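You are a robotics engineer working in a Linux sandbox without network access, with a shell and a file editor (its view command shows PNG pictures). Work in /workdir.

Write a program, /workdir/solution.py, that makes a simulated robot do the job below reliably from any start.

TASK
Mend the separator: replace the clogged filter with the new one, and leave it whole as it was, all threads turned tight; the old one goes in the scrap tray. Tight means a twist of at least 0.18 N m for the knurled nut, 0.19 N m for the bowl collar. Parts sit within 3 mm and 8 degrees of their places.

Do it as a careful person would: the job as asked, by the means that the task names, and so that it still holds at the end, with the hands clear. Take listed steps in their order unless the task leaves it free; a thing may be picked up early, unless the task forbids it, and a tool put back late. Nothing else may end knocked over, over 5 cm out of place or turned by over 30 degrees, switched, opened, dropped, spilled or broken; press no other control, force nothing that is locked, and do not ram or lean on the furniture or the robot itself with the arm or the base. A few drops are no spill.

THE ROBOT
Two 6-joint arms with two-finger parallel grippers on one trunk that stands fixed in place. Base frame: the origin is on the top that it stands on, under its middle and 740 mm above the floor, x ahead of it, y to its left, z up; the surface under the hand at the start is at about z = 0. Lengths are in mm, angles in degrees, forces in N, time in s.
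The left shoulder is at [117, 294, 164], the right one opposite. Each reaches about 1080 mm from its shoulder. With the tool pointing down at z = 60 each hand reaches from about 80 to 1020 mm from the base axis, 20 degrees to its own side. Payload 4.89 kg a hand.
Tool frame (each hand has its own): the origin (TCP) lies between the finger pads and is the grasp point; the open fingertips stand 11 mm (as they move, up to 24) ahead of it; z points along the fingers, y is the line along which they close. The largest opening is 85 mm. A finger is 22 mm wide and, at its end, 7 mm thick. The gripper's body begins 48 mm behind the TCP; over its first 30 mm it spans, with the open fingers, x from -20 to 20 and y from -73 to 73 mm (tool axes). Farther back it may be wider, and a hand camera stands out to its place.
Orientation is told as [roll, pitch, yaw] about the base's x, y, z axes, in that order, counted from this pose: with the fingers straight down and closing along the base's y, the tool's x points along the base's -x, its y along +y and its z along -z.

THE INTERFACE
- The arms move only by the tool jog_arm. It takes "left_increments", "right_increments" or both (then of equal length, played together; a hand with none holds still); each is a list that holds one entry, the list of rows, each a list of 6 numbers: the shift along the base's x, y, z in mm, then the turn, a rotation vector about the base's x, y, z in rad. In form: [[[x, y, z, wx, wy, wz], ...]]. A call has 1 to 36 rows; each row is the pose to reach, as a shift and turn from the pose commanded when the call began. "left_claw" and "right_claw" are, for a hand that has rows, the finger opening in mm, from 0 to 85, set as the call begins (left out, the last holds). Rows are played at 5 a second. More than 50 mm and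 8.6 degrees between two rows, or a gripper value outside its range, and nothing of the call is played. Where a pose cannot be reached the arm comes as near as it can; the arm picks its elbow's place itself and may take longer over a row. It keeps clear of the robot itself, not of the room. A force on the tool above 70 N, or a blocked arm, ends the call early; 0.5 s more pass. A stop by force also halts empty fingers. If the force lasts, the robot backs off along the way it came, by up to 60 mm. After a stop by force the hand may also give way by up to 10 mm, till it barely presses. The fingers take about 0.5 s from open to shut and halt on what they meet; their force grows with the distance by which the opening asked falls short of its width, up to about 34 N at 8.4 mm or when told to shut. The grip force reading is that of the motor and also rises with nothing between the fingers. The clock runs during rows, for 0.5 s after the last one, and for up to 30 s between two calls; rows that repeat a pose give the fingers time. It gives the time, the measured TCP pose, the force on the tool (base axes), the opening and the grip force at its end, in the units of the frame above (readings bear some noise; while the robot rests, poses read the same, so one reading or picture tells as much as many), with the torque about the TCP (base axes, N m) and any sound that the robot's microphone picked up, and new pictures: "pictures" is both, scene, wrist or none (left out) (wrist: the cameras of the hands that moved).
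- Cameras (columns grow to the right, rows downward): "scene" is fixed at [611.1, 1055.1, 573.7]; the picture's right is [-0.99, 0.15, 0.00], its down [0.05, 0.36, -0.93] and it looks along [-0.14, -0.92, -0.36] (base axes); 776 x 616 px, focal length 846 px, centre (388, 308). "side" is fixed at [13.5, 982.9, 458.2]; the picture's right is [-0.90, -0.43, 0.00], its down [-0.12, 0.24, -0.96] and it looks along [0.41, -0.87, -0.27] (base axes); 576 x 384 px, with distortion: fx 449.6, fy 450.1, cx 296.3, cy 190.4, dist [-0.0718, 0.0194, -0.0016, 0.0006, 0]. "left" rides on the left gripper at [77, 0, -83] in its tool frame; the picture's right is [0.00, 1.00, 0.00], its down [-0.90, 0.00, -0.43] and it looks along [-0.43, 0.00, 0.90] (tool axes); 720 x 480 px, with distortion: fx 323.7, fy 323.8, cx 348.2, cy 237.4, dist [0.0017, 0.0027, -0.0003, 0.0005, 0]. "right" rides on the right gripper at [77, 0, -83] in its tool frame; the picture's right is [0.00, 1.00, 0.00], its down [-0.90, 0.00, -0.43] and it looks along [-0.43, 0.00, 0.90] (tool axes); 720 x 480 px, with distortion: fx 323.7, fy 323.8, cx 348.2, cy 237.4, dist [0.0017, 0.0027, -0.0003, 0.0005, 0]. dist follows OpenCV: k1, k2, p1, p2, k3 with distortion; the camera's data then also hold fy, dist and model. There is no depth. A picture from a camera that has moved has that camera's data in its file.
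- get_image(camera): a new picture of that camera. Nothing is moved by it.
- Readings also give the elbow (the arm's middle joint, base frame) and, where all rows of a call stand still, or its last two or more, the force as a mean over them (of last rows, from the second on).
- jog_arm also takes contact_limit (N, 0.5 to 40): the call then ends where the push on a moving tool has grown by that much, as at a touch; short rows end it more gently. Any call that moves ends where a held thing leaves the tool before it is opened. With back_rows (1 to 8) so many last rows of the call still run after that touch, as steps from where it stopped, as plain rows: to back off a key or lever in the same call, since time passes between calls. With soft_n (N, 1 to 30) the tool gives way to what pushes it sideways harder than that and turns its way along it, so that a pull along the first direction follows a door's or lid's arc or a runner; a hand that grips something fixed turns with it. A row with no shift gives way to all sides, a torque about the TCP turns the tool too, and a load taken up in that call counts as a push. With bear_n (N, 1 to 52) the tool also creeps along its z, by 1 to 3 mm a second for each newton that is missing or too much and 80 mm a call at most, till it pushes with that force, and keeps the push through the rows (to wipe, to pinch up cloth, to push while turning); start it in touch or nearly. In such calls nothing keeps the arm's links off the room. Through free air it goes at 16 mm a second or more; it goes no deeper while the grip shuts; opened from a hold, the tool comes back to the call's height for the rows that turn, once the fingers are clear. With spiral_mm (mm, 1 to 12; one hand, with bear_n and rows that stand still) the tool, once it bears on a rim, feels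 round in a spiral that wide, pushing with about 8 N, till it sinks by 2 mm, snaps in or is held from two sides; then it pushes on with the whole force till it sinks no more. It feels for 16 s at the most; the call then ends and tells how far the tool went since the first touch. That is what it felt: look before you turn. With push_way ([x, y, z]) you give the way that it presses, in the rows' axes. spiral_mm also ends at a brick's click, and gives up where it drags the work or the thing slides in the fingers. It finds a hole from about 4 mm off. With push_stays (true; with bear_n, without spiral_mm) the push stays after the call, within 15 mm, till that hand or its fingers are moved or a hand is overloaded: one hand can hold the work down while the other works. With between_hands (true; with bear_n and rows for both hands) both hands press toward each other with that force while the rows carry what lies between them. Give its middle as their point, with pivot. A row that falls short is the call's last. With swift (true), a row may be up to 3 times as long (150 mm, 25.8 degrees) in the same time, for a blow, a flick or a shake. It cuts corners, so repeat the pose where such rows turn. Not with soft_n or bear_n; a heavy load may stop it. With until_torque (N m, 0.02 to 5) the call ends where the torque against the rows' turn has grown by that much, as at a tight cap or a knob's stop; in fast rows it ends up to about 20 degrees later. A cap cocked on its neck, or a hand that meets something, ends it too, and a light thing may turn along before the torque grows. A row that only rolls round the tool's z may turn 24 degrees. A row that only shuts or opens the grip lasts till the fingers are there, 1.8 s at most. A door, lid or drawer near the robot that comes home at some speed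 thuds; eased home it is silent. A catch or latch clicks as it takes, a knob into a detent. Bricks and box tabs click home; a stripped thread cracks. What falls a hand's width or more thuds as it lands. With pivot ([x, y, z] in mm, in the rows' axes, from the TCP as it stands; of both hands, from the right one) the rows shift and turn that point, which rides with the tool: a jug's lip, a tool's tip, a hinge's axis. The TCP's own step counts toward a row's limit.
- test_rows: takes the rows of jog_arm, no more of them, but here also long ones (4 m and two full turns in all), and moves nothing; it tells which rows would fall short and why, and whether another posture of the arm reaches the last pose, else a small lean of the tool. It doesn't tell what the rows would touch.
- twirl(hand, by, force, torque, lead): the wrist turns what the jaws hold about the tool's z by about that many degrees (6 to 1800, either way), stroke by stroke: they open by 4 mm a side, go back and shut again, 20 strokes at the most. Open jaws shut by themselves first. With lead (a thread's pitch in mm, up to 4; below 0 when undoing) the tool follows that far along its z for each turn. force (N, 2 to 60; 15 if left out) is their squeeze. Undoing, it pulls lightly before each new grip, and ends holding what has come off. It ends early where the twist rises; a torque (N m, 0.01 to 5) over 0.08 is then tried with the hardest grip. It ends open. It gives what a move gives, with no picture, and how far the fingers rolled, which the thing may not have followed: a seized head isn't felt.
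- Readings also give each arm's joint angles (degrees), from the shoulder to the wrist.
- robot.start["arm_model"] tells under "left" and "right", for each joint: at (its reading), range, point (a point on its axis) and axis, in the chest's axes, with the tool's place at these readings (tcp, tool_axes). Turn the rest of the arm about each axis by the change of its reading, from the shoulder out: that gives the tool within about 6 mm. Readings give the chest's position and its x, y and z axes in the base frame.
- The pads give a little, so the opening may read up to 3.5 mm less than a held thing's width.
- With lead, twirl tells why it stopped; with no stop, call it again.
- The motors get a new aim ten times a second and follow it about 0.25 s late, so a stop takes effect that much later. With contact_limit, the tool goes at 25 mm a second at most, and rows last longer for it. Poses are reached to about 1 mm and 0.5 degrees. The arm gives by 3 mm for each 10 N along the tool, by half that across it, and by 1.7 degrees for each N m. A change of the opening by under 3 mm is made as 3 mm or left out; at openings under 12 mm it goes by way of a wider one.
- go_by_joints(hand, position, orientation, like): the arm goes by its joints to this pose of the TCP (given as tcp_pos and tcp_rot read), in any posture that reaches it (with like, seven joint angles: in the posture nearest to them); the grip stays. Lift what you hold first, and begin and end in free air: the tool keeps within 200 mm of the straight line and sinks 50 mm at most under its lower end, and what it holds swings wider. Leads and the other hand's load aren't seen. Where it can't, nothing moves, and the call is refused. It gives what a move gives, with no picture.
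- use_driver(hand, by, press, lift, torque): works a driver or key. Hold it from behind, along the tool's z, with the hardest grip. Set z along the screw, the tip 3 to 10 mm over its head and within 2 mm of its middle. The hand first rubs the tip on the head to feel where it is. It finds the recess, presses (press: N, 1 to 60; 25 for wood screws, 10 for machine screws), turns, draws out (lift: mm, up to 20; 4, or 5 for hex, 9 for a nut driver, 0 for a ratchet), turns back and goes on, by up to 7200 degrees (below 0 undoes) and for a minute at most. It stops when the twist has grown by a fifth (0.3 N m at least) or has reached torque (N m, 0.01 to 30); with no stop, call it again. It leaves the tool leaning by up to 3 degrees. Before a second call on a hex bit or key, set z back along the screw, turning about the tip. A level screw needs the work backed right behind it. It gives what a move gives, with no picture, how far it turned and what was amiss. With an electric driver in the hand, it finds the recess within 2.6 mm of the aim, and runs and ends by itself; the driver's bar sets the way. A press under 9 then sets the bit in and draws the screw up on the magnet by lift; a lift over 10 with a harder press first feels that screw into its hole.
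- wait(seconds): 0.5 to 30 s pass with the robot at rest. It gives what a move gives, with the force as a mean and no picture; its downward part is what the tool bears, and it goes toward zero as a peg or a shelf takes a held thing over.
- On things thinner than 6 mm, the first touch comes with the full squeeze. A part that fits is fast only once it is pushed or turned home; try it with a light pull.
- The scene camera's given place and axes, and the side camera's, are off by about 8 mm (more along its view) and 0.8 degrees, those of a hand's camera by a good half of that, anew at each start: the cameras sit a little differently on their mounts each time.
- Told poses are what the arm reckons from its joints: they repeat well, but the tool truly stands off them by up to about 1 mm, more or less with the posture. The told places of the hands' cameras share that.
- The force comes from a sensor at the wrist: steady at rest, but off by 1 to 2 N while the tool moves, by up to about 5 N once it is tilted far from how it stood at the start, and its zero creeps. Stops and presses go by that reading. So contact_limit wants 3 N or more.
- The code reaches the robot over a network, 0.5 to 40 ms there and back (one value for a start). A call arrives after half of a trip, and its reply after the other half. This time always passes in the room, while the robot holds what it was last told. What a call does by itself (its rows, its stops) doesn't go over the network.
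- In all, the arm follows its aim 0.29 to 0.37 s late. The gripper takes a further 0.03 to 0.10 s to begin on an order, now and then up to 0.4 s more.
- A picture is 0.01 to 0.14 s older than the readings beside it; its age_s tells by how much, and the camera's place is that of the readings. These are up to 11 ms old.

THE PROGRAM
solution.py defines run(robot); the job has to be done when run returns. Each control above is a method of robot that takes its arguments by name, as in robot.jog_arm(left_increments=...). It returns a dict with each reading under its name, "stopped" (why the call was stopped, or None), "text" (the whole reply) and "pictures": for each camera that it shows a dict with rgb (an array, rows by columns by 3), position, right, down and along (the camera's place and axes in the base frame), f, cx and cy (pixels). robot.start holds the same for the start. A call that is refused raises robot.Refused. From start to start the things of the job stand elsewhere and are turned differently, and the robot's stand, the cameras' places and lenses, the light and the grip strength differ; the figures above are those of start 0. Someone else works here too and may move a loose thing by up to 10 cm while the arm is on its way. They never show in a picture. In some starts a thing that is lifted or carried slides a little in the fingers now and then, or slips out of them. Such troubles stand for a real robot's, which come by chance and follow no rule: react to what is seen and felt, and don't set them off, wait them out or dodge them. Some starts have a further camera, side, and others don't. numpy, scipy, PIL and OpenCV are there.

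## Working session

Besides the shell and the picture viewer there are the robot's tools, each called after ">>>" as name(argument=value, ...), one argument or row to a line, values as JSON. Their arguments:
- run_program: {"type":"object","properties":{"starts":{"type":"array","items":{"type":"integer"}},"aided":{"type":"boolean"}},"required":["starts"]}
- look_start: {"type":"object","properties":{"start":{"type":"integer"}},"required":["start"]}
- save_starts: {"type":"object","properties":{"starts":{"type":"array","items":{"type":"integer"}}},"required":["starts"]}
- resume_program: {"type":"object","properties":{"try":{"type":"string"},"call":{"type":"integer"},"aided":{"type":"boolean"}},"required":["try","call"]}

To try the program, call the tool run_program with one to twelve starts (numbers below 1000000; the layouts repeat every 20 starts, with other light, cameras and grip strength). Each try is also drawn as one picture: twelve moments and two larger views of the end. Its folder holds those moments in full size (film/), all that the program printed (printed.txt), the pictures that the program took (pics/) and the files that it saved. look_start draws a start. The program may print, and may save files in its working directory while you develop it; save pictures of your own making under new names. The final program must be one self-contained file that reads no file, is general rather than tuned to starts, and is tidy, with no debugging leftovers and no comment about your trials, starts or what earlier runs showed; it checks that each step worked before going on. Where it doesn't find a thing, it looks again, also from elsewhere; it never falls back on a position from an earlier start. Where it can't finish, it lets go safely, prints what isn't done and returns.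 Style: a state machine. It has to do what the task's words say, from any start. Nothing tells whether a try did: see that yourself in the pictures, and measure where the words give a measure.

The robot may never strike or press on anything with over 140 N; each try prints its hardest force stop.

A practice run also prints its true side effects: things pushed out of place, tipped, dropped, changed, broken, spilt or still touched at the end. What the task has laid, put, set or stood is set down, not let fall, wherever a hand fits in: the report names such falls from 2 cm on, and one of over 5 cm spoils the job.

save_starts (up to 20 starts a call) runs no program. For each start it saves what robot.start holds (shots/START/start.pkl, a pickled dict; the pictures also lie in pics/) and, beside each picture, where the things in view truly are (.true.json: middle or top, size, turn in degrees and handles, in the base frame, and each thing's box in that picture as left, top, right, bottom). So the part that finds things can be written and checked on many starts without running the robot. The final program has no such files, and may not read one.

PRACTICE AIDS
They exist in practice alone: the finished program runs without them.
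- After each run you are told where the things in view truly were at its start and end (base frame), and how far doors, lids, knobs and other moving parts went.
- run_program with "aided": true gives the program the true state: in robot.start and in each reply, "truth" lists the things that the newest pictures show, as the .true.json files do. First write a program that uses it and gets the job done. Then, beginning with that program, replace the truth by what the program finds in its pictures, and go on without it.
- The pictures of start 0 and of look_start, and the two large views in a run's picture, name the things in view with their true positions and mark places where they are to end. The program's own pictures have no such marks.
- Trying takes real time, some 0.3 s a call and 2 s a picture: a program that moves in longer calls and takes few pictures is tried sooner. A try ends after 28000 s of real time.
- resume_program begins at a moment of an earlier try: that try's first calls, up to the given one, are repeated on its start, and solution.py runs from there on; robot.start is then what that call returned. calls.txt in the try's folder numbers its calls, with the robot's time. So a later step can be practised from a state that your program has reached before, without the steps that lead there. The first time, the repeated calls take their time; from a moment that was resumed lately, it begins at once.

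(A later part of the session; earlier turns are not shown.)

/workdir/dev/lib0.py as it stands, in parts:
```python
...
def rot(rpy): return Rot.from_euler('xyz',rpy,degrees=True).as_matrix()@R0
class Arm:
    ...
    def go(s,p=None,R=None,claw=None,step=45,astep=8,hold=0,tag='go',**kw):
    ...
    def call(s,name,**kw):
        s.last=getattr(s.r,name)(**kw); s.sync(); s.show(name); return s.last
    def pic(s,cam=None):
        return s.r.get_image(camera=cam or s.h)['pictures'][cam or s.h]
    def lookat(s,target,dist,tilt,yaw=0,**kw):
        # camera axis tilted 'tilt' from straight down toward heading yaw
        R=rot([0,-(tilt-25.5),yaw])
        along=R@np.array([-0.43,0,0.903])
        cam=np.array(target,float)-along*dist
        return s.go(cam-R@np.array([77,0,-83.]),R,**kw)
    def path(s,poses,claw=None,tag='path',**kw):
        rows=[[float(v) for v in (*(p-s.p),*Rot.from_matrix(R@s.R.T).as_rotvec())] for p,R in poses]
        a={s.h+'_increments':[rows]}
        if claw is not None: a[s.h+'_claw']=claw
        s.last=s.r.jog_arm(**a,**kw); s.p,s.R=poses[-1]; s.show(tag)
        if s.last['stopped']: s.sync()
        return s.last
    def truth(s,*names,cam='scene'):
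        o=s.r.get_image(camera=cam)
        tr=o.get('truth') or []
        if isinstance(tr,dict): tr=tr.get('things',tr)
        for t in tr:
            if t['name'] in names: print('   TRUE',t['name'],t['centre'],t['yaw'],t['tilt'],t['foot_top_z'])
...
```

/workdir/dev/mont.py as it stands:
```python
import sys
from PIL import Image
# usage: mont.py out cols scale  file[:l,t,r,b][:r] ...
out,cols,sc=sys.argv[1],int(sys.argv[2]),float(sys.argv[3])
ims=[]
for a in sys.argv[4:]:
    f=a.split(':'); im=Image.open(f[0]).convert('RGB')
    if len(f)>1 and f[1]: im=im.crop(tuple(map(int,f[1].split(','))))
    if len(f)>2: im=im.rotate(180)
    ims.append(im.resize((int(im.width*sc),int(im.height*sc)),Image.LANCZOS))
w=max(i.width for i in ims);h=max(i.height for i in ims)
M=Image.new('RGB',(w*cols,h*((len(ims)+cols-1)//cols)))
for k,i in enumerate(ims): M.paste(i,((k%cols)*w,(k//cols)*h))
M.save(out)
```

>>> resume_program(
  try="005_start0",
  call=115,
  aided=true,
)

```text
start 0: the program ran to its end; ended at 292 s after 49 calls; force stops 0; side effects: none; picture: runs/007_start0/film.png
truly, at the start (base frame, mm): vane ring middle [290.0, 145.0, 72.0], turned -90.0 degrees; new filter middle [166.0, 42.0, 22.0], turned 57.0 degrees; baffle disc middle [290.0, 145.0, 108.0], turned -86.0 degrees; separator bowl middle [290.0, 145.0, 108.0], turned -90.0 degrees; knurled nut middle [290.0, 145.0, 119.0], turned -90.0 degrees; bowl collar middle [290.0, 145.0, 62.0], turned -90.0 degrees; clogged filter middle [290.0, 145.0, 90.0], turned -90.0 degrees; trap scrap top [251.0, -43.0, 12.0], turned 168.0 degrees; separator leaflet middle [551.0, 160.0, 133.0], turned -89.0 degrees; separator head middle [290.0, 145.0, 68.0], turned -90.0 degrees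; scrap tray middle [251.0, -43.0, 19.0], turned 168.0 degrees; work board middle [290.0, 145.0, 4.0], turned -90.0 degrees
truly, at the end (base frame, mm): vane ring middle [288.0, 145.0, 72.0], turned -90.0 degrees; new filter middle [166.0, 42.0, 22.0], turned 58.0 degrees; baffle disc middle [288.0, 145.0, 109.0], turned -85.0 degrees; separator bowl middle [369.0, 295.0, 54.0], turned -90.0 degrees; knurled nut middle [288.0, 145.0, 122.0], turned 119.0 degrees; bowl collar middle [368.0, 296.0, 18.0], turned -93.0 degrees; clogged filter middle [288.0, 145.0, 90.0], turned -90.0 degrees; trap scrap top [251.0, -43.0, 12.0], turned 168.0 degrees; separator head middle [288.0, 145.0, 68.0], turned -90.0 degrees; work board middle [290.0, 145.0, 4.0], turned -90.0 degrees; scrap tray middle [251.0, -43.0, 19.0], turned 168.0 degrees; separator leaflet middle [551.0, 160.0, 133.0], turned -89.0 degrees
ow is in reach
(200, 170) 25 right hand would fall short: row 2 (row 2: the arm would meet the other arm; short by 140.0 mm and 0.0 degrees; another posture of the arm reaches the
(170, 145) 215 every row is in reach
(170, 145) 25 every row is in reach
(150, 100) 215 every row is in reach
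(150, 100) 25 every row is in reach
(130, 0) 215 every row is in reach
(130, 0) 25 every row is in reach
(130, -50) 215 every row is in reach
(130, -50) 25 every row is in reach
go t 207.4 p [368.3, 294.9, 215.1] r [0.0, -0.3, 0.2] F [-0.6, 0.4, -0.5] T [-0.05, -0.12, 0.02] w 41.9 g 33.7 stop None
go t 209.5 p [368.1, 295.1, 84.4] r [0.0, -0.3, 0.2] F [-1.6, -0.8, -0.3] T [0.11, -0.22, 0.01] w 41.9 g 33.6 stop None
go t 212.6 p [368.7, 295.5, 66.4] r [0.0, -0.3, 0.2] F [-0.4, 0.0, 1.5] T [-0.05, -0.08, 0.01] w 41.9 g 33.8 stop stopped in row 13 (right hand): the force on the tool changed by as much as was asked; the commanded pose now lies on the row's line, as far along as the tool got
      | stopped in row 13 (right hand): the force on the tool changed by as much as was asked; the commanded pose now lies on the row's line, as far along as the tool got
   TRUE separator bowl [369.0, 295.0, 54.0] -90.0 0 [8.0, 99.0]
   TRUE bowl collar [368.0, 296.0, 18.0] -93.0 0 [8.0, 27.0]
   TRUE separator head [288.0, 145.0, 68.0] -90.0 0 [8.0, 127.0]
go t 214.1 p [368.8, 295.5, 66.4] r [0.0, -0.3, 0.2] F [-0.3, 0.2, 1.0] T [-0.04, -0.04, 0.01] w 59.5 g 0.1 stop None
go t 215.4 p [368.6, 295.3, 186.1] r [0.0, -0.3, 0.2] F [-0.7, 0.9, -0.5] T [-0.14, -0.1, 0.0] w 60.2 g 0.2 stop None
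   TRUE separator bowl [369.0, 295.0, 54.0] -90.0 0 [8.0, 99.0]
   TRUE bowl collar [368.0, 296.0, 18.0] -93.0 0 [8.0, 27.0]
   TRUE separator head [288.0, 145.0, 68.0] -90.0 0 [8.0, 127.0]
go t 217.4 p [287.8, 144.8, 189.9] r [0.0, -0.3, 0.2] F [-0.6, 0.6, 0.4] T [-0.09, -0.09, 0.01] w 59.5 g 0.0 stop None
go t 219.7 p [287.9, 144.9, 138.2] r [0.0, -0.3, 0.2] F [-0.7, 0.4, 0.6] T [-0.06, -0.1, 0.02] w 44.8 g 0.1 stop None
go t 221.5 p [287.8, 145.2, 138.6] r [0.0, -0.4, 0.2] F [-0.9, 1.2, 2.7] T [0.12, -0.05, 0.03] w 26.9 g 33.7 stop None
twirl t 292.3 p [289.5, 145.2, 141.7] r [-0.3, 0.0, -149.3] F [-0.7, 0.0, -0.1] T [0.01, -0.11, -0.01] w 40.6 g 0.0 stop None
      | fingers rolled: -930.0
      | strokes: 6
   TRUE baffle disc [288.0, 145.0, 109.0] -85.0 0 [104.0, 113.0]
   TRUE knurled nut [288.0, 145.0, 122.0] 119.0 0 [116.0, 128.0]
   TRUE separator head [288.0, 145.0, 68.0] -90.0 0 [8.0, 127.0]
```

```bash
cd /workdir; head -32 runs/007_start0/printed.txt | cut -c1-170
```

```text
go t 204.4 p [619.5, 620.3, 399.9] r [-0.2, 0.0, 0.0] F [0.3, -0.2, 0.1] T [0.04, 0.06, -0.02] w 85.1 g 0.1 stop None
(290, 260) 215 right hand would fall short: row 1, 2 (row 1: the arm would meet the other arm; short by 18.0 mm and 0.0 degrees; no clear posture reaches the last po
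(290, 260) 25 right hand would fall short: row 1, 2 (row 1: the arm would meet the other arm; short by 18.0 mm and 0.0 degrees; no clear posture reaches the last po
(290, 280) 215 right hand would fall short: row 1, 2 (row 1: the arm would meet the other arm; short by 38.0 mm and 0.0 degrees; no clear posture reaches the last po
(290, 280) 25 right hand would fall short: row 1, 2 (row 1: the arm would meet the other arm; short by 38.0 mm and 0.0 degrees; no clear posture reaches the last po
(320, 280) 215 right hand would fall short: row 1, 2 (row 1: the arm would meet the other arm; short by 6.0 mm and 0.0 degrees; no clear posture reaches the last pos
(320, 280) 25 right hand would fall short: row 1, 2 (row 1: the arm would meet the other arm; short by 6.0 mm and 0.0 degrees; another posture of the arm reaches th
(320, 300) 215 right hand would fall short: row 1, 2 (row 1: the arm would meet the other arm; short by 34.0 mm and 0.0 degrees; no clear posture reaches the last po
(320, 300) 25 right hand would fall short: row 1, 2 (row 1: the arm would meet the other arm; short by 34.0 mm and 0.0 degrees; another posture of the arm reaches t
(350, 300) 215 every row is in reach
(350, 300) 25 every row is in reach
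(350, 330) 215 every row is in reach
(350, 330) 25 every row is in reach
(380, 330) 215 every row is in reach
(380, 330) 25 every row is in reach
(380, 360) 215 every row is in reach
(380, 360) 25 every row is in reach
(380, 400) 215 right hand would fall short: row 1, 2 (row 1: joint 3 at its end (1 is at the shoulder); short by 6.0 mm and 0.0 degrees; no clear posture reaches the
(380, 400) 25 right hand would fall short: row 1 (row 1: joint 3 at its end (1 is at the shoulder); short by 6.0 mm and 0.0 degrees; another posture of the arm reac
(200, 200) 215 right hand would fall short: row 1, 2 (row 1: the arm would meet the other arm; short by 12.0 mm and 0.0 degrees; no clear posture reaches the last po
(200, 200) 25 right hand would fall short: row 1, 2 (row 1: the arm would meet the other arm; short by 12.0 mm and 0.0 degrees; no clear posture reaches the last po
(200, 170) 215 every row is in reach
(200, 170) 25 right hand would fall short: row 2 (row 2: the arm would meet the other arm; short by 140.0 mm and 0.0 degrees; another posture of the arm reaches the
(170, 145) 215 every row is in reach
(170, 145) 25 every row is in reach
(150, 100) 215 every row is in reach
(150, 100) 25 every row is in reach
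(130, 0) 215 every row is in reach
(130, 0) 25 every row is in reach
(130, -50) 215 every row is in reach
(130, -50) 25 every row is in reach
go t 207.4 p [368.3, 294.9, 215.1] r [0.0, -0.3, 0.2] F [-0.6, 0.4, -0.5] T [-0.05, -0.12, 0.02] w 41.9 g 33.7 stop None
```

```bash
cd /workdir; p=runs/007_start0/pics; ls $p/*right.png; tail -1 runs/007_start0/calls.txt; python3 dev/mont.py v.png 3 0.9 $(ls $p/*right.png | tail -6 | sed 's/$/::r/')
```

```text
runs/007_start0/pics/184_right.png
runs/007_start0/pics/188_right.png
runs/007_start0/pics/191_right.png
runs/007_start0/pics/193_right.png
runs/007_start0/pics/195_right.png
runs/007_start0/pics/199_right.png
164 292.4 s get_image
```

View /workdir/v.png

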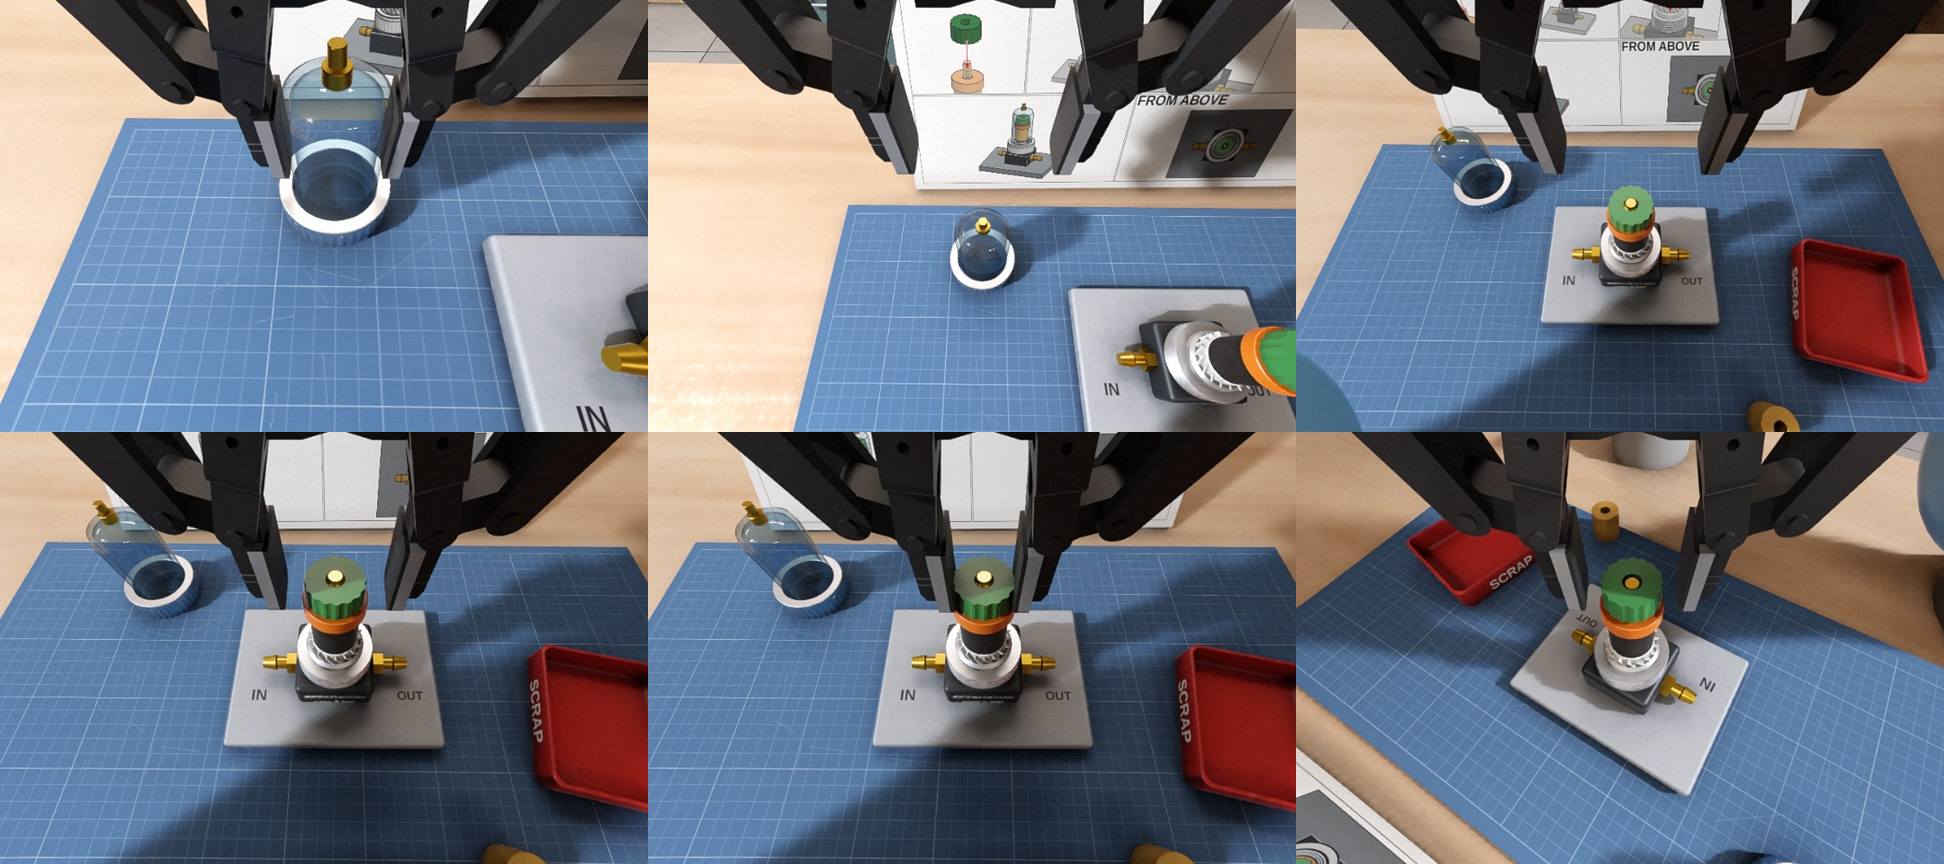

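```bash
cd /workdir; cat dev/lib0.py > solution.py; cat >> solution.py <<'EOF'
def run(robot):
    A=Arm(robot,'right')
    c=np.array([288.3,145,0.])
    for k in range(4):
        o=A.call('twirl',hand='right',by=-1800,force=25,lead=-1.25)
        A.truth('knurled nut','baffle disc','separator head')
        if o['stopped']: break
    A.pic()
    A.go([A.p[0],A.p[1],170],step=5,hold=2);A.truth('knurled nut')
    A.go(R=[0,0,0]); A.pic()
    def put(b,name):
        A.go([b[0],b[1],170]); A.go([b[0],b[1],52],step=25)
        A.go([b[0],b[1],20],step=2,contact_limit=4); A.pic(); A.truth(name)
        A.go(claw=45,hold=2)
        A.go([b[0],b[1],170]);A.pic(); A.truth(name)
        A.go([c[0],c[1],170],hold=2);A.pic()
    put(c+[100,75,0],'knurled nut')
    A.go([c[0],c[1],128],step=10,hold=2)
    A.go(claw=0,hold=3); A.pic()
    A.go([c[0],c[1],170],step=4,hold=2);A.pic()
    put(c+[100,-75,0],'baffle disc')
    A.go([c[0],c[1],108],step=10,hold=2)
    A.go(claw=0,hold=3); A.pic()
    A.go([c[0],c[1],180],step=4,hold=2);A.pic()
    A.truth('clogged filter','vane ring')
    A.go([251,-43,180]); A.go([251,-43,55],step=25)
    A.go([251,-43,30],step=2,contact_limit=4); A.pic(); A.truth('clogged filter')
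    A.go(claw=40,hold=2)
    A.go([251,-43,180]); A.pic()
    A.go([c[0],c[1],180],hold=2);A.pic()
    A.go([c[0],c[1],150],hold=2);A.pic()
    A.go([c[0],c[1],200],hold=2)
    A.lookat([c[0],c[1],100],150,70,0,hold=2); A.pic()
EOF
```

```text
(no output)
```

>>> resume_program(
  try="007_start0",
  call=164,
  aided=true,
)

```text
start 0: the program crashed; ended at 406 s after 8 calls; force stops 0; side effects: trap nut is still touched; picture: runs/008_start0/film.png
truly, at the start (base frame, mm): vane ring middle [290.0, 145.0, 72.0], turned -90.0 degrees; new filter middle [166.0, 42.0, 22.0], turned 57.0 degrees; baffle disc middle [290.0, 145.0, 108.0], turned -86.0 degrees; separator bowl middle [290.0, 145.0, 108.0], turned -90.0 degrees; knurled nut middle [290.0, 145.0, 119.0], turned -90.0 degrees; bowl collar middle [290.0, 145.0, 62.0], turned -90.0 degrees; clogged filter middle [290.0, 145.0, 90.0], turned -90.0 degrees; trap scrap top [251.0, -43.0, 12.0], turned 168.0 degrees; separator leaflet middle [551.0, 160.0, 133.0], turned -89.0 degrees; separator head middle [290.0, 145.0, 68.0], turned -90.0 degrees; scrap tray middle [251.0, -43.0, 19.0], turned 168.0 degrees; work board middle [290.0, 145.0, 4.0], turned -90.0 degrees
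truly, at the end (base frame, mm): vane ring middle [288.0, 145.0, 72.0], turned -90.0 degrees; new filter middle [166.0, 42.0, 22.0], turned 58.0 degrees; baffle disc middle [288.0, 145.0, 109.0], turned -85.0 degrees; separator bowl middle [369.0, 295.0, 54.0], turned -90.0 degrees; knurled nut middle [288.0, 145.0, 150.0], turned -41.0 degrees; bowl collar middle [368.0, 296.0, 18.0], turned -93.0 degrees; clogged filter middle [288.0, 145.0, 90.0], turned -90.0 degrees; trap scrap top [251.0, -43.0, 12.0], turned 168.0 degrees; separator head middle [288.0, 145.0, 68.0], turned -90.0 degrees; work board middle [290.0, 145.0, 4.0], turned -90.0 degrees; scrap tray middle [251.0, -43.0, 19.0], turned 168.0 degrees; separator leaflet middle [551.0, 160.0, 133.0], turned -89.0 degrees
twirl t 355.6 p [289.2, 144.9, 144.2] r [-0.2, -0.6, -149.6] F [-0.5, -0.1, 0.4] T [0.0, -0.08, 0.0] w 40.6 g 0.1 stop None
      | fingers rolled: -720.0
      | strokes: 5
   TRUE baffle disc [288.0, 145.0, 109.0] -85.0 0 [104.0, 113.0]
   TRUE knurled nut [288.0, 145.0, 125.0] 119.0 0 [119.0, 131.0]
   TRUE separator head [288.0, 145.0, 68.0] -90.0 0 [8.0, 127.0]
twirl t 402.6 p [289.7, 145.3, 150.8] r [0.5, -0.6, -149.5] F [-0.4, 0.3, -0.3] T [-0.05, -0.08, -0.01] w 26.9 g 33.7 stop it has come off its thread and is still held
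      | fingers rolled: -540.0
      | strokes: 4
      | stopped: it has come off its thread and is still held
   TRUE baffle disc [288.0, 145.0, 109.0] -85.0 0 [104.0, 113.0]
   TRUE knurled nut [288.0, 145.0, 131.0] -61.0 0 [125.0, 137.0]
   TRUE separator head [288.0, 145.0, 68.0] -90.0 0 [8.0, 127.0]
go t 404.6 p [289.7, 145.2, 170.6] r [0.5, -0.6, -149.5] F [-0.7, 0.2, -0.6] T [-0.02, -0.11, -0.01] w 26.9 g 34.6 stop None
   TRUE knurled nut [288.0, 144.0, 151.0] -61.0 0 [145.0, 157.0]
go t 405.9 p [288.8, 146.0, 170.2] r [0.6, -0.6, -129.2] F [-0.6, -0.5, -0.3] T [0.07, -0.11, 0.01] w 26.9 g 33.2 stop None
      | right hand out of reach, approached as far as the arm can: row 3 (row 3: joint 6 at its end (1 is at the shoulder); short by 1.0 mm and 3.0 degrees)
short
```

```bash
cd /workdir; head -30 runs/008_start0/printed.txt | cut -c1-170; p=runs/008_start0/pics; ls $p/*right.png | xargs -n1 basename | tr '\n' ' '; tail -1 runs/008_start0/calls.txt
```

```text
twirl t 355.6 p [289.2, 144.9, 144.2] r [-0.2, -0.6, -149.6] F [-0.5, -0.1, 0.4] T [0.0, -0.08, 0.0] w 40.6 g 0.1 stop None
      | fingers rolled: -720.0
      | strokes: 5
   TRUE baffle disc [288.0, 145.0, 109.0] -85.0 0 [104.0, 113.0]
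   TRUE knurled nut [288.0, 145.0, 125.0] 119.0 0 [119.0, 131.0]
   TRUE separator head [288.0, 145.0, 68.0] -90.0 0 [8.0, 127.0]
twirl t 402.6 p [289.7, 145.3, 150.8] r [0.5, -0.6, -149.5] F [-0.4, 0.3, -0.3] T [-0.05, -0.08, -0.01] w 26.9 g 33.7 stop it has come off its thread and is still held
      | fingers rolled: -540.0
      | strokes: 4
      | stopped: it has come off its thread and is still held
   TRUE baffle disc [288.0, 145.0, 109.0] -85.0 0 [104.0, 113.0]
   TRUE knurled nut [288.0, 145.0, 131.0] -61.0 0 [125.0, 137.0]
   TRUE separator head [288.0, 145.0, 68.0] -90.0 0 [8.0, 127.0]
go t 404.6 p [289.7, 145.2, 170.6] r [0.5, -0.6, -149.5] F [-0.7, 0.2, -0.6] T [-0.02, -0.11, -0.01] w 26.9 g 34.6 stop None
   TRUE knurled nut [288.0, 144.0, 151.0] -61.0 0 [145.0, 157.0]
go t 405.9 p [288.8, 146.0, 170.2] r [0.6, -0.6, -129.2] F [-0.6, -0.5, -0.3] T [0.07, -0.11, 0.01] w 26.9 g 33.2 stop None
      | right hand out of reach, approached as far as the arm can: row 3 (row 3: joint 6 at its end (1 is at the shoulder); short by 1.0 mm and 3.0 degrees)
short
200_right.png 207_right.png 172 405.9 s jog_arm
```

```bash
cd /workdir; python3 - <<'EOF'
s=open('solution.py').read()
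a=s.index("    for k in range(4):"); b=s.index("    A.go(R=[0,0,0]); A.pic()")
s=s[:a]+"    A.go(R=[0,0,100])\n"+s[b:]
open('solution.py','w').write(s)
EOF
```

```text
(no output)
```

>>> resume_program(
  try="008_start0",
  call=171,
  aided=true,
)

```text
start 0: the program ran to its end; ended at 465 s after 51 calls; force stops 0; side effects: none; picture: runs/009_start0/film.png
truly, at the start (base frame, mm): vane ring middle [290.0, 145.0, 72.0], turned -90.0 degrees; new filter middle [166.0, 42.0, 22.0], turned 57.0 degrees; baffle disc middle [290.0, 145.0, 108.0], turned -86.0 degrees; separator bowl middle [290.0, 145.0, 108.0], turned -90.0 degrees; knurled nut middle [290.0, 145.0, 119.0], turned -90.0 degrees; bowl collar middle [290.0, 145.0, 62.0], turned -90.0 degrees; clogged filter middle [290.0, 145.0, 90.0], turned -90.0 degrees; trap scrap top [251.0, -43.0, 12.0], turned 168.0 degrees; separator leaflet middle [551.0, 160.0, 133.0], turned -89.0 degrees; separator head middle [290.0, 145.0, 68.0], turned -90.0 degrees; scrap tray middle [251.0, -43.0, 19.0], turned 168.0 degrees; work board middle [290.0, 145.0, 4.0], turned -90.0 degrees
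truly, at the end (base frame, mm): vane ring middle [288.0, 144.0, 72.0], turned -90.0 degrees; new filter middle [166.0, 42.0, 22.0], turned 58.0 degrees; baffle disc middle [389.0, 70.0, 13.0], turned -85.0 degrees; separator bowl middle [369.0, 295.0, 54.0], turned -90.0 degrees; knurled nut middle [388.0, 220.0, 14.0], turned 88.0 degrees; bowl collar middle [368.0, 296.0, 18.0], turned -93.0 degrees; clogged filter middle [252.0, -43.0, 26.0], turned -90.0 degrees; trap scrap top [251.0, -43.0, 12.0], turned 168.0 degrees; separator head middle [288.0, 145.0, 68.0], turned -90.0 degrees; work board middle [290.0, 145.0, 4.0], turned -90.0 degrees; scrap tray middle [251.0, -43.0, 19.0], turned 168.0 degrees; separator leaflet middle [551.0, 160.0, 133.0], turned -89.0 degrees
as was asked; the commanded pose now lies on the row's line, as far along as the tool got
   TRUE baffle disc [389.0, 70.0, 13.0] -85.0 0 [8.0, 17.0]
go t 437.0 p [387.9, 70.3, 32.6] r [0.0, 0.0, 0.3] F [-0.6, 0.8, 0.2] T [-0.11, -0.11, -0.01] w 44.8 g 0.1 stop None
go t 438.6 p [388.2, 69.7, 169.7] r [0.1, 0.0, 0.3] F [-0.3, 0.5, -0.4] T [-0.08, -0.06, -0.01] w 44.8 g 0.0 stop None
   TRUE baffle disc [389.0, 70.0, 13.0] -85.0 0 [8.0, 17.0]
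go t 440.3 p [287.8, 144.8, 169.8] r [0.0, 0.1, 0.3] F [-0.3, -0.4, 0.5] T [0.07, -0.06, 0.01] w 44.8 g 0.1 stop None
go t 442.8 p [288.4, 144.5, 107.7] r [0.0, 0.1, 0.3] F [0.4, 0.2, 0.8] T [-0.02, 0.03, 0.01] w 44.8 g 0.1 stop None
go t 444.6 p [288.4, 144.5, 107.8] r [0.0, 0.1, 0.3] F [-0.2, 0.5, 1.0] T [-0.07, -0.03, 0.01] w 25.9 g 34.7 stop None
go t 449.3 p [288.3, 144.3, 180.6] r [0.0, 0.1, 0.3] F [-0.8, 0.0, -0.5] T [0.01, -0.12, -0.01] w 25.9 g 33.5 stop None
   TRUE vane ring [288.0, 144.0, 72.0] -90.0 0 [68.0, 76.0]
   TRUE clogged filter [288.0, 144.0, 163.0] -90.0 0 [149.0, 177.0]
go t 451.0 p [251.2, -43.0, 179.6] r [0.1, 0.0, 0.3] F [-0.6, 0.6, -0.4] T [-0.08, -0.1, 0.0] w 25.9 g 33.8 stop None
go t 452.8 p [251.3, -43.6, 55.0] r [0.1, 0.0, 0.3] F [-0.6, 0.0, -0.5] T [0.01, -0.11, 0.02] w 25.9 g 33.8 stop None
go t 454.9 p [251.3, -43.1, 43.9] r [0.1, 0.0, 0.3] F [0.0, 0.3, 0.8] T [-0.03, -0.03, 0.01] w 25.9 g 33.7 stop stopped in row 8 (right hand): the force on the tool changed by as much as was asked; the commanded pose now lies on the row's line, as far along as the tool got
      | stopped in row 8 (right hand): the force on the tool changed by as much as was asked; the commanded pose now lies on the row's line, as far along as the tool got
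   TRUE clogged filter [252.0, -43.0, 26.0] -90.0 0 [12.0, 40.0]
go t 456.5 p [251.3, -43.1, 43.9] r [0.1, 0.0, 0.3] F [0.0, 0.3, 0.2] T [-0.03, -0.03, 0.0] w 40.0 g 0.0 stop None
go t 458.0 p [250.1, -43.0, 180.4] r [0.1, 0.0, 0.3] F [-0.7, -0.2, 0.0] T [0.03, -0.12, -0.01] w 40.0 g 0.1 stop None
go t 460.1 p [287.8, 144.9, 179.4] r [0.0, 0.1, 0.3] F [-0.6, 0.2, 0.1] T [-0.02, -0.11, 0.01] w 40.0 g 0.0 stop None
go t 461.5 p [287.8, 144.9, 149.9] r [0.1, 0.0, 0.3] F [-0.7, 0.5, 0.7] T [-0.06, -0.12, 0.01] w 40.0 g 0.1 stop None
go t 463.0 p [287.9, 144.7, 199.8] r [0.1, 0.0, 0.3] F [-0.4, -0.1, -0.9] T [0.02, -0.07, 0.0] w 40.0 g 0.0 stop None
go t 465.3 p [260.4, 145.0, 146.2] r [0.0, -44.6, -0.2] F [-3.1, -0.6, 2.8] T [0.1, -0.04, 0.07] w 40.0 g 0.0 stop None
```

```bash
cd /workdir; head -30 runs/009_start0/printed.txt | cut -c1-130; p=runs/009_start0/pics; ls $p/*right.png | xargs -n1 basename | tr '\n' ' '; tail -1 runs/009_start0/calls.txt;  python3 dev/mont.py v.png 5 1.25 $(ls $p/*right.png | sed 's/$/:200,130,500,440:r/')
```

```text
go t 408.1 p [289.7, 145.9, 170.5] r [0.2, -0.1, 100.2] F [0.0, 0.4, 0.0] T [-0.04, -0.01, 0.0] w 26.9 g 33.8 stop None
go t 411.4 p [289.6, 145.6, 170.7] r [0.2, 0.2, 0.2] F [-0.6, 0.0, 0.1] T [-0.02, -0.09, 0.02] w 26.9 g 33.8 stop None
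go t 412.7 p [388.1, 219.7, 169.9] r [0.2, 0.2, 0.3] F [-0.7, 0.5, -0.4] T [-0.08, -0.12, -0.01] w 26.9 g 33.6 stop None
go t 414.4 p [388.7, 220.0, 51.9] r [0.2, 0.2, 0.3] F [-0.3, 0.3, 0.4] T [-0.04, -0.05, 0.02] w 26.9 g 34.3 stop None
go t 417.4 p [388.7, 219.9, 33.6] r [0.2, 0.2, 0.3] F [-0.6, 0.1, 1.1] T [0.02, -0.14, 0.01] w 26.9 g 33.4 stop stopped in row 12 
      | stopped in row 12 (right hand): the force on the tool changed by as much as was asked; the commanded pose now lies on the 
   TRUE knurled nut [388.0, 220.0, 14.0] 88.0 1 [8.0, 20.0]
go t 418.9 p [388.7, 219.8, 33.7] r [0.3, 0.2, 0.3] F [-0.7, -0.5, 0.8] T [0.06, -0.11, 0.01] w 44.8 g 0.1 stop None
go t 420.4 p [387.9, 220.1, 170.3] r [0.2, 0.2, 0.3] F [-1.1, 0.3, 0.3] T [-0.05, -0.15, -0.01] w 44.8 g 0.1 stop None
   TRUE knurled nut [388.0, 220.0, 14.0] 88.0 0 [8.0, 20.0]
go t 422.2 p [287.4, 144.5, 170.2] r [0.0, 0.0, 0.3] F [-0.4, 0.4, 0.7] T [-0.07, -0.08, 0.01] w 44.8 g 0.0 stop None
go t 424.3 p [287.7, 144.6, 128.6] r [0.0, 0.1, 0.3] F [-1.0, 0.8, 0.6] T [-0.11, -0.15, 0.01] w 44.8 g 0.1 stop None
go t 426.0 p [287.8, 144.6, 128.8] r [0.0, 0.0, 0.3] F [-0.4, 0.5, 3.1] T [-0.11, -0.06, 0.01] w 30.7 g 33.6 stop None
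go t 429.4 p [287.8, 145.1, 170.1] r [0.0, 0.1, 0.3] F [-0.5, 0.7, 0.3] T [-0.11, -0.07, 0.0] w 30.7 g 33.3 stop None
go t 430.7 p [387.7, 69.9, 170.0] r [0.1, 0.0, 0.3] F [-0.4, 0.5, 0.0] T [-0.09, -0.07, 0.01] w 30.7 g 34.0 stop None
go t 432.4 p [388.2, 70.2, 52.0] r [0.1, 0.0, 0.3] F [-1.0, 0.3, 0.9] T [-0.03, -0.15, 0.0] w 30.7 g 33.8 stop None
go t 435.5 p [387.9, 70.3, 32.6] r [0.0, 0.0, 0.3] F [-0.5, 1.2, 0.8] T [-0.15, -0.11, 0.01] w 30.7 g 33.9 stop stopped in row 13 
      | stopped in row 13 (right hand): the force on the tool changed by as much as was asked; the commanded pose now lies on the 
   TRUE baffle disc [389.0, 70.0, 13.0] -85.0 0 [8.0, 17.0]
go t 437.0 p [387.9, 70.3, 32.6] r [0.0, 0.0, 0.3] F [-0.6, 0.8, 0.2] T [-0.11, -0.11, -0.01] w 44.8 g 0.1 stop None
go t 438.6 p [388.2, 69.7, 169.7] r [0.1, 0.0, 0.3] F [-0.3, 0.5, -0.4] T [-0.08, -0.06, -0.01] w 44.8 g 0.0 stop None
   TRUE baffle disc [389.0, 70.0, 13.0] -85.0 0 [8.0, 17.0]
go t 440.3 p [287.8, 144.8, 169.8] r [0.0, 0.1, 0.3] F [-0.3, -0.4, 0.5] T [0.07, -0.06, 0.01] w 44.8 g 0.1 stop None
go t 442.8 p [288.4, 144.5, 107.7] r [0.0, 0.1, 0.3] F [0.4, 0.2, 0.8] T [-0.02, 0.03, 0.01] w 44.8 g 0.1 stop None
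go t 444.6 p [288.4, 144.5, 107.8] r [0.0, 0.1, 0.3] F [-0.2, 0.5, 1.0] T [-0.07, -0.03, 0.01] w 25.9 g 34.7 stop None
go t 449.3 p [288.3, 144.3, 180.6] r [0.0, 0.1, 0.3] F [-0.8, 0.0, -0.5] T [0.01, -0.12, -0.01] w 25.9 g 33.5 stop None
   TRUE vane ring [288.0, 144.0, 72.0] -90.0 0 [68.0, 76.0]
   TRUE clogged filter [288.0, 144.0, 163.0] -90.0 0 [149.0, 177.0]
go t 451.0 p [251.2, -43.0, 179.6] r [0.1, 0.0, 0.3] F [-0.6, 0.6, -0.4] T [-0.08, -0.1, 0.0] w 25.9 g 33.8 stop None
go t 452.8 p [251.3, -43.6, 55.0] r [0.1, 0.0, 0.3] F [-0.6, 0.0, -0.5] T [0.01, -0.11, 0.02] w 25.9 g 33.8 stop None
214_right.png 218_right.png 222_right.png 225_right.png 228_right.png 230_right.png 234_right.png 238_right.png 241_right.png 244_right.png 246_right.png 251_right.png 255_right.png 257_right.png 259_right.png 262_right.png 222 465.3 s get_image
```

View /workdir/v.png

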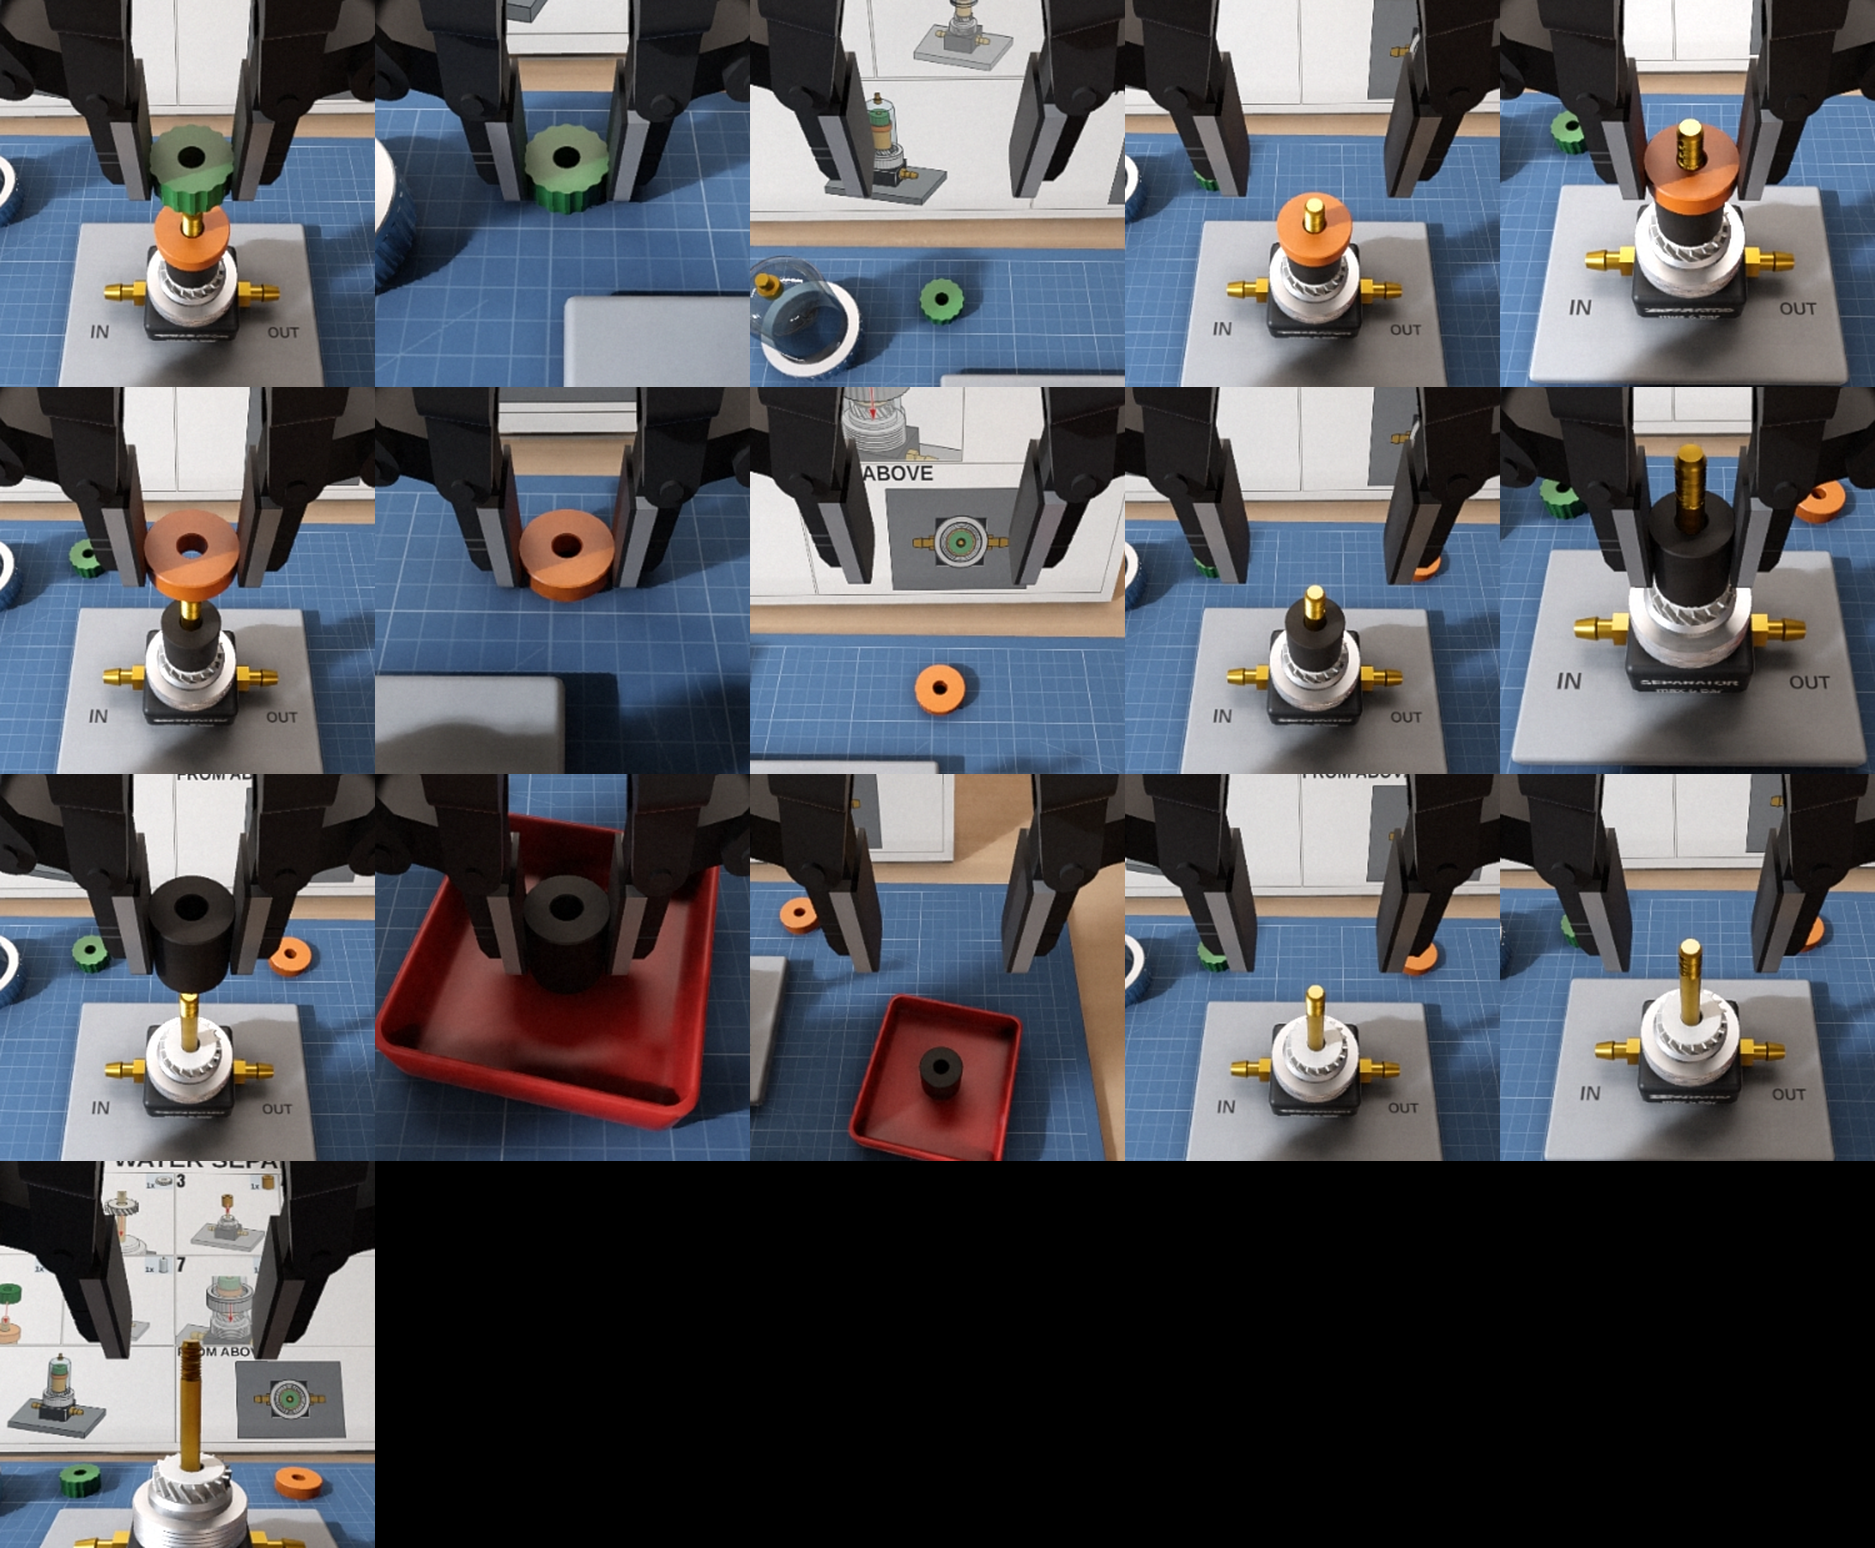

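```bash
cd /workdir; cat dev/lib0.py > solution.py; cat >> solution.py <<'EOF'
def run(robot):
    A=Arm(robot,'right')
    c=np.array([288.2,144.7,0.])
    A.go([260,145,200]); A.go([c[0],c[1],190],[0,0,0])
    def fetch(b,z,zc,zend,name):
        A.go([b[0],b[1],190]); A.go([b[0],b[1],z+50],hold=2); A.pic()
        A.go([b[0],b[1],z],claw=45,step=10,hold=2)
        A.go(claw=0,hold=3)
        A.go([b[0],b[1],190]);A.go([c[0],c[1],190]);A.go([c[0],c[1],zc+6],step=10,hold=2);A.pic();A.truth(name)
        A.go([c[0],c[1],zend-4],step=2,contact_limit=4); A.pic(); A.truth(name)
    fetch([166,42],40,127+32,108,'new filter')
    A.go(claw=45,hold=2); A.go([c[0],c[1],190],step=20)
    fetch([388.6,70],33,127+25,129,'baffle disc')
    A.go(claw=45,hold=2); A.go([c[0],c[1],190],step=20)
    fetch([388.2,220],34,127+26,139,'knurled nut')
    A.go(A.p-[0,0,1.5],hold=2)
    for k in range(14):
        for y in (-25,-50,-75,-100):
            pass
        p=A.p.copy()
        y0=0 if k==0 else 190
        ys=np.arange(y0-20,-101,-20)
        A.path([(p-[0,0,(y0-y)/360*1.25],rot([0,0,y])) for y in ys],until_torque=0.1,tag='screw')
        A.truth('knurled nut')
        if A.last['stopped']: break
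        A.go(claw=36,hold=2)
        A.path([(A.p,rot([0,0,y])) for y in list(np.arange(-80,190,20))+[190]],tag='back')
        A.go(claw=0,hold=2)
    A.call('wait',seconds=0.5)
EOF
```

```text
(no output)
```

>>> resume_program(
  try="009_start0",
  call=222,
  aided=true,
)

```text
start 0: the program ran to its end; ended at 612 s after 89 calls; force stops 0; side effects: trap nut is still touched; picture: runs/010_start0/film.png
truly, at the start (base frame, mm): vane ring middle [290.0, 145.0, 72.0], turned -90.0 degrees; new filter middle [166.0, 42.0, 22.0], turned 57.0 degrees; baffle disc middle [290.0, 145.0, 108.0], turned -86.0 degrees; separator bowl middle [290.0, 145.0, 108.0], turned -90.0 degrees; knurled nut middle [290.0, 145.0, 119.0], turned -90.0 degrees; bowl collar middle [290.0, 145.0, 62.0], turned -90.0 degrees; clogged filter middle [290.0, 145.0, 90.0], turned -90.0 degrees; trap scrap top [251.0, -43.0, 12.0], turned 168.0 degrees; separator leaflet middle [551.0, 160.0, 133.0], turned -89.0 degrees; separator head middle [290.0, 145.0, 68.0], turned -90.0 degrees; scrap tray middle [251.0, -43.0, 19.0], turned 168.0 degrees; work board middle [290.0, 145.0, 4.0], turned -90.0 degrees
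truly, at the end (base frame, mm): vane ring middle [288.0, 144.0, 72.0], turned -90.0 degrees; new filter middle [288.0, 144.0, 90.0], turned 58.0 degrees; baffle disc middle [288.0, 144.0, 108.0], turned -85.0 degrees; separator bowl middle [368.0, 295.0, 54.0], turned -90.0 degrees; knurled nut middle [288.0, 144.0, 119.0], turned 107.0 degrees; bowl collar middle [368.0, 295.0, 18.0], turned -93.0 degrees; clogged filter middle [251.0, -44.0, 26.0], turned -90.0 degrees; trap scrap top [250.0, -43.0, 12.0], turned 168.0 degrees; separator head middle [288.0, 144.0, 68.0], turned -90.0 degrees; work board middle [289.0, 145.0, 4.0], turned -90.0 degrees; scrap tray middle [250.0, -43.0, 19.0], turned 168.0 degrees; separator leaflet middle [551.0, 160.0, 133.0], turned -89.0 degrees
[-0.08, -0.12, 0.0] w 36.5 g 0.0 stop None
back t 576.2 p [288.1, 144.4, 140.8] r [-0.2, 0.1, -169.7] F [-0.2, 0.8, 0.3] T [-0.1, -0.06, 0.01] w 36.5 g 0.0 stop None
go t 577.9 p [288.1, 144.7, 140.9] r [-0.3, 0.2, -169.6] F [-0.4, 2.2, 0.4] T [0.0, -0.01, 0.02] w 26.9 g 33.8 stop None
screw t 581.4 p [289.2, 144.2, 140.1] r [-0.4, -0.1, -90.0] F [2.1, 1.3, -0.2] T [-0.07, -0.1, 0.03] w 26.9 g 33.8 stop None
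   TRUE knurled nut [288.0, 144.0, 121.0] 28.0 0 [115.0, 127.0]
go t 582.9 p [288.1, 144.4, 139.9] r [-0.4, -0.1, -90.1] F [-0.6, 0.3, -0.1] T [-0.03, -0.1, 0.02] w 35.8 g 0.0 stop None
back t 586.6 p [288.2, 144.5, 139.6] r [-0.3, 0.0, -169.7] F [-1.3, 0.5, 1.2] T [-0.07, -0.2, 0.01] w 35.8 g 0.1 stop None
go t 588.1 p [288.2, 144.7, 139.7] r [-0.4, 0.0, -169.7] F [-0.9, 1.2, 1.6] T [-0.08, -0.14, 0.05] w 26.2 g 34.1 stop None
screw t 591.6 p [289.1, 144.1, 138.7] r [-0.4, 0.0, -89.9] F [2.6, 0.2, 1.0] T [-0.07, -0.06, 0.01] w 26.2 g 33.6 stop None
   TRUE knurled nut [288.0, 144.0, 120.0] 107.0 0 [114.0, 126.0]
go t 593.2 p [288.0, 144.2, 138.6] r [-0.4, -0.1, -90.0] F [-0.3, 0.7, 0.2] T [-0.11, -0.06, -0.02] w 36.5 g 0.1 stop None
back t 596.9 p [288.1, 144.3, 139.5] r [-0.2, 0.3, -170.1] F [-0.4, 0.1, 1.3] T [-0.02, -0.08, -0.01] w 36.5 g 0.0 stop None
go t 598.4 p [288.1, 144.6, 139.5] r [-0.3, 0.3, -170.0] F [-0.5, 1.9, 1.1] T [-0.03, -0.06, 0.0] w 26.9 g 33.7 stop None
screw t 601.9 p [288.9, 144.0, 138.6] r [-0.4, 0.0, -90.0] F [2.2, 0.8, 1.1] T [-0.12, -0.1, 0.02] w 26.9 g 33.8 stop None
   TRUE knurled nut [288.0, 144.0, 119.0] -173.0 0 [113.0, 125.0]
go t 603.4 p [288.0, 144.0, 138.4] r [-0.4, 0.0, -90.1] F [-0.9, 0.9, 0.0] T [-0.11, -0.15, -0.01] w 36.8 g 0.0 stop None
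back t 607.1 p [288.0, 144.0, 138.0] r [-0.2, 0.2, -170.0] F [-1.2, 0.5, 0.2] T [-0.06, -0.18, 0.02] w 36.8 g 0.0 stop None
go t 608.6 p [287.9, 144.4, 138.2] r [-0.3, 0.2, -170.0] F [-1.4, 2.9, 1.4] T [-0.07, -0.14, 0.01] w 26.9 g 34.1 stop None
screw t 610.5 p [288.6, 144.6, 138.2] r [-0.1, 0.1, 86.1] F [-0.6, -2.2, 1.7] T [-0.11, -0.01, 0.0] w 25.9 g 33.6 stop stopped in row 7 (right hand): the torque grew by the amount asked; the commanded pose is now the measured one
      | stopped in row 7 (right hand): the torque grew by the amount asked; the commanded pose is now the measured one
   TRUE knurled nut [288.0, 144.0, 119.0] 102.0 0 [113.0, 125.0]
wait t 611.5 p [288.6, 144.6, 138.2] r [-0.1, 0.1, 92.1] F [-1.5, -2.3, 1.0] T [-0.11, -0.16, -0.04] w 25.9 g 33.8 stop None
```

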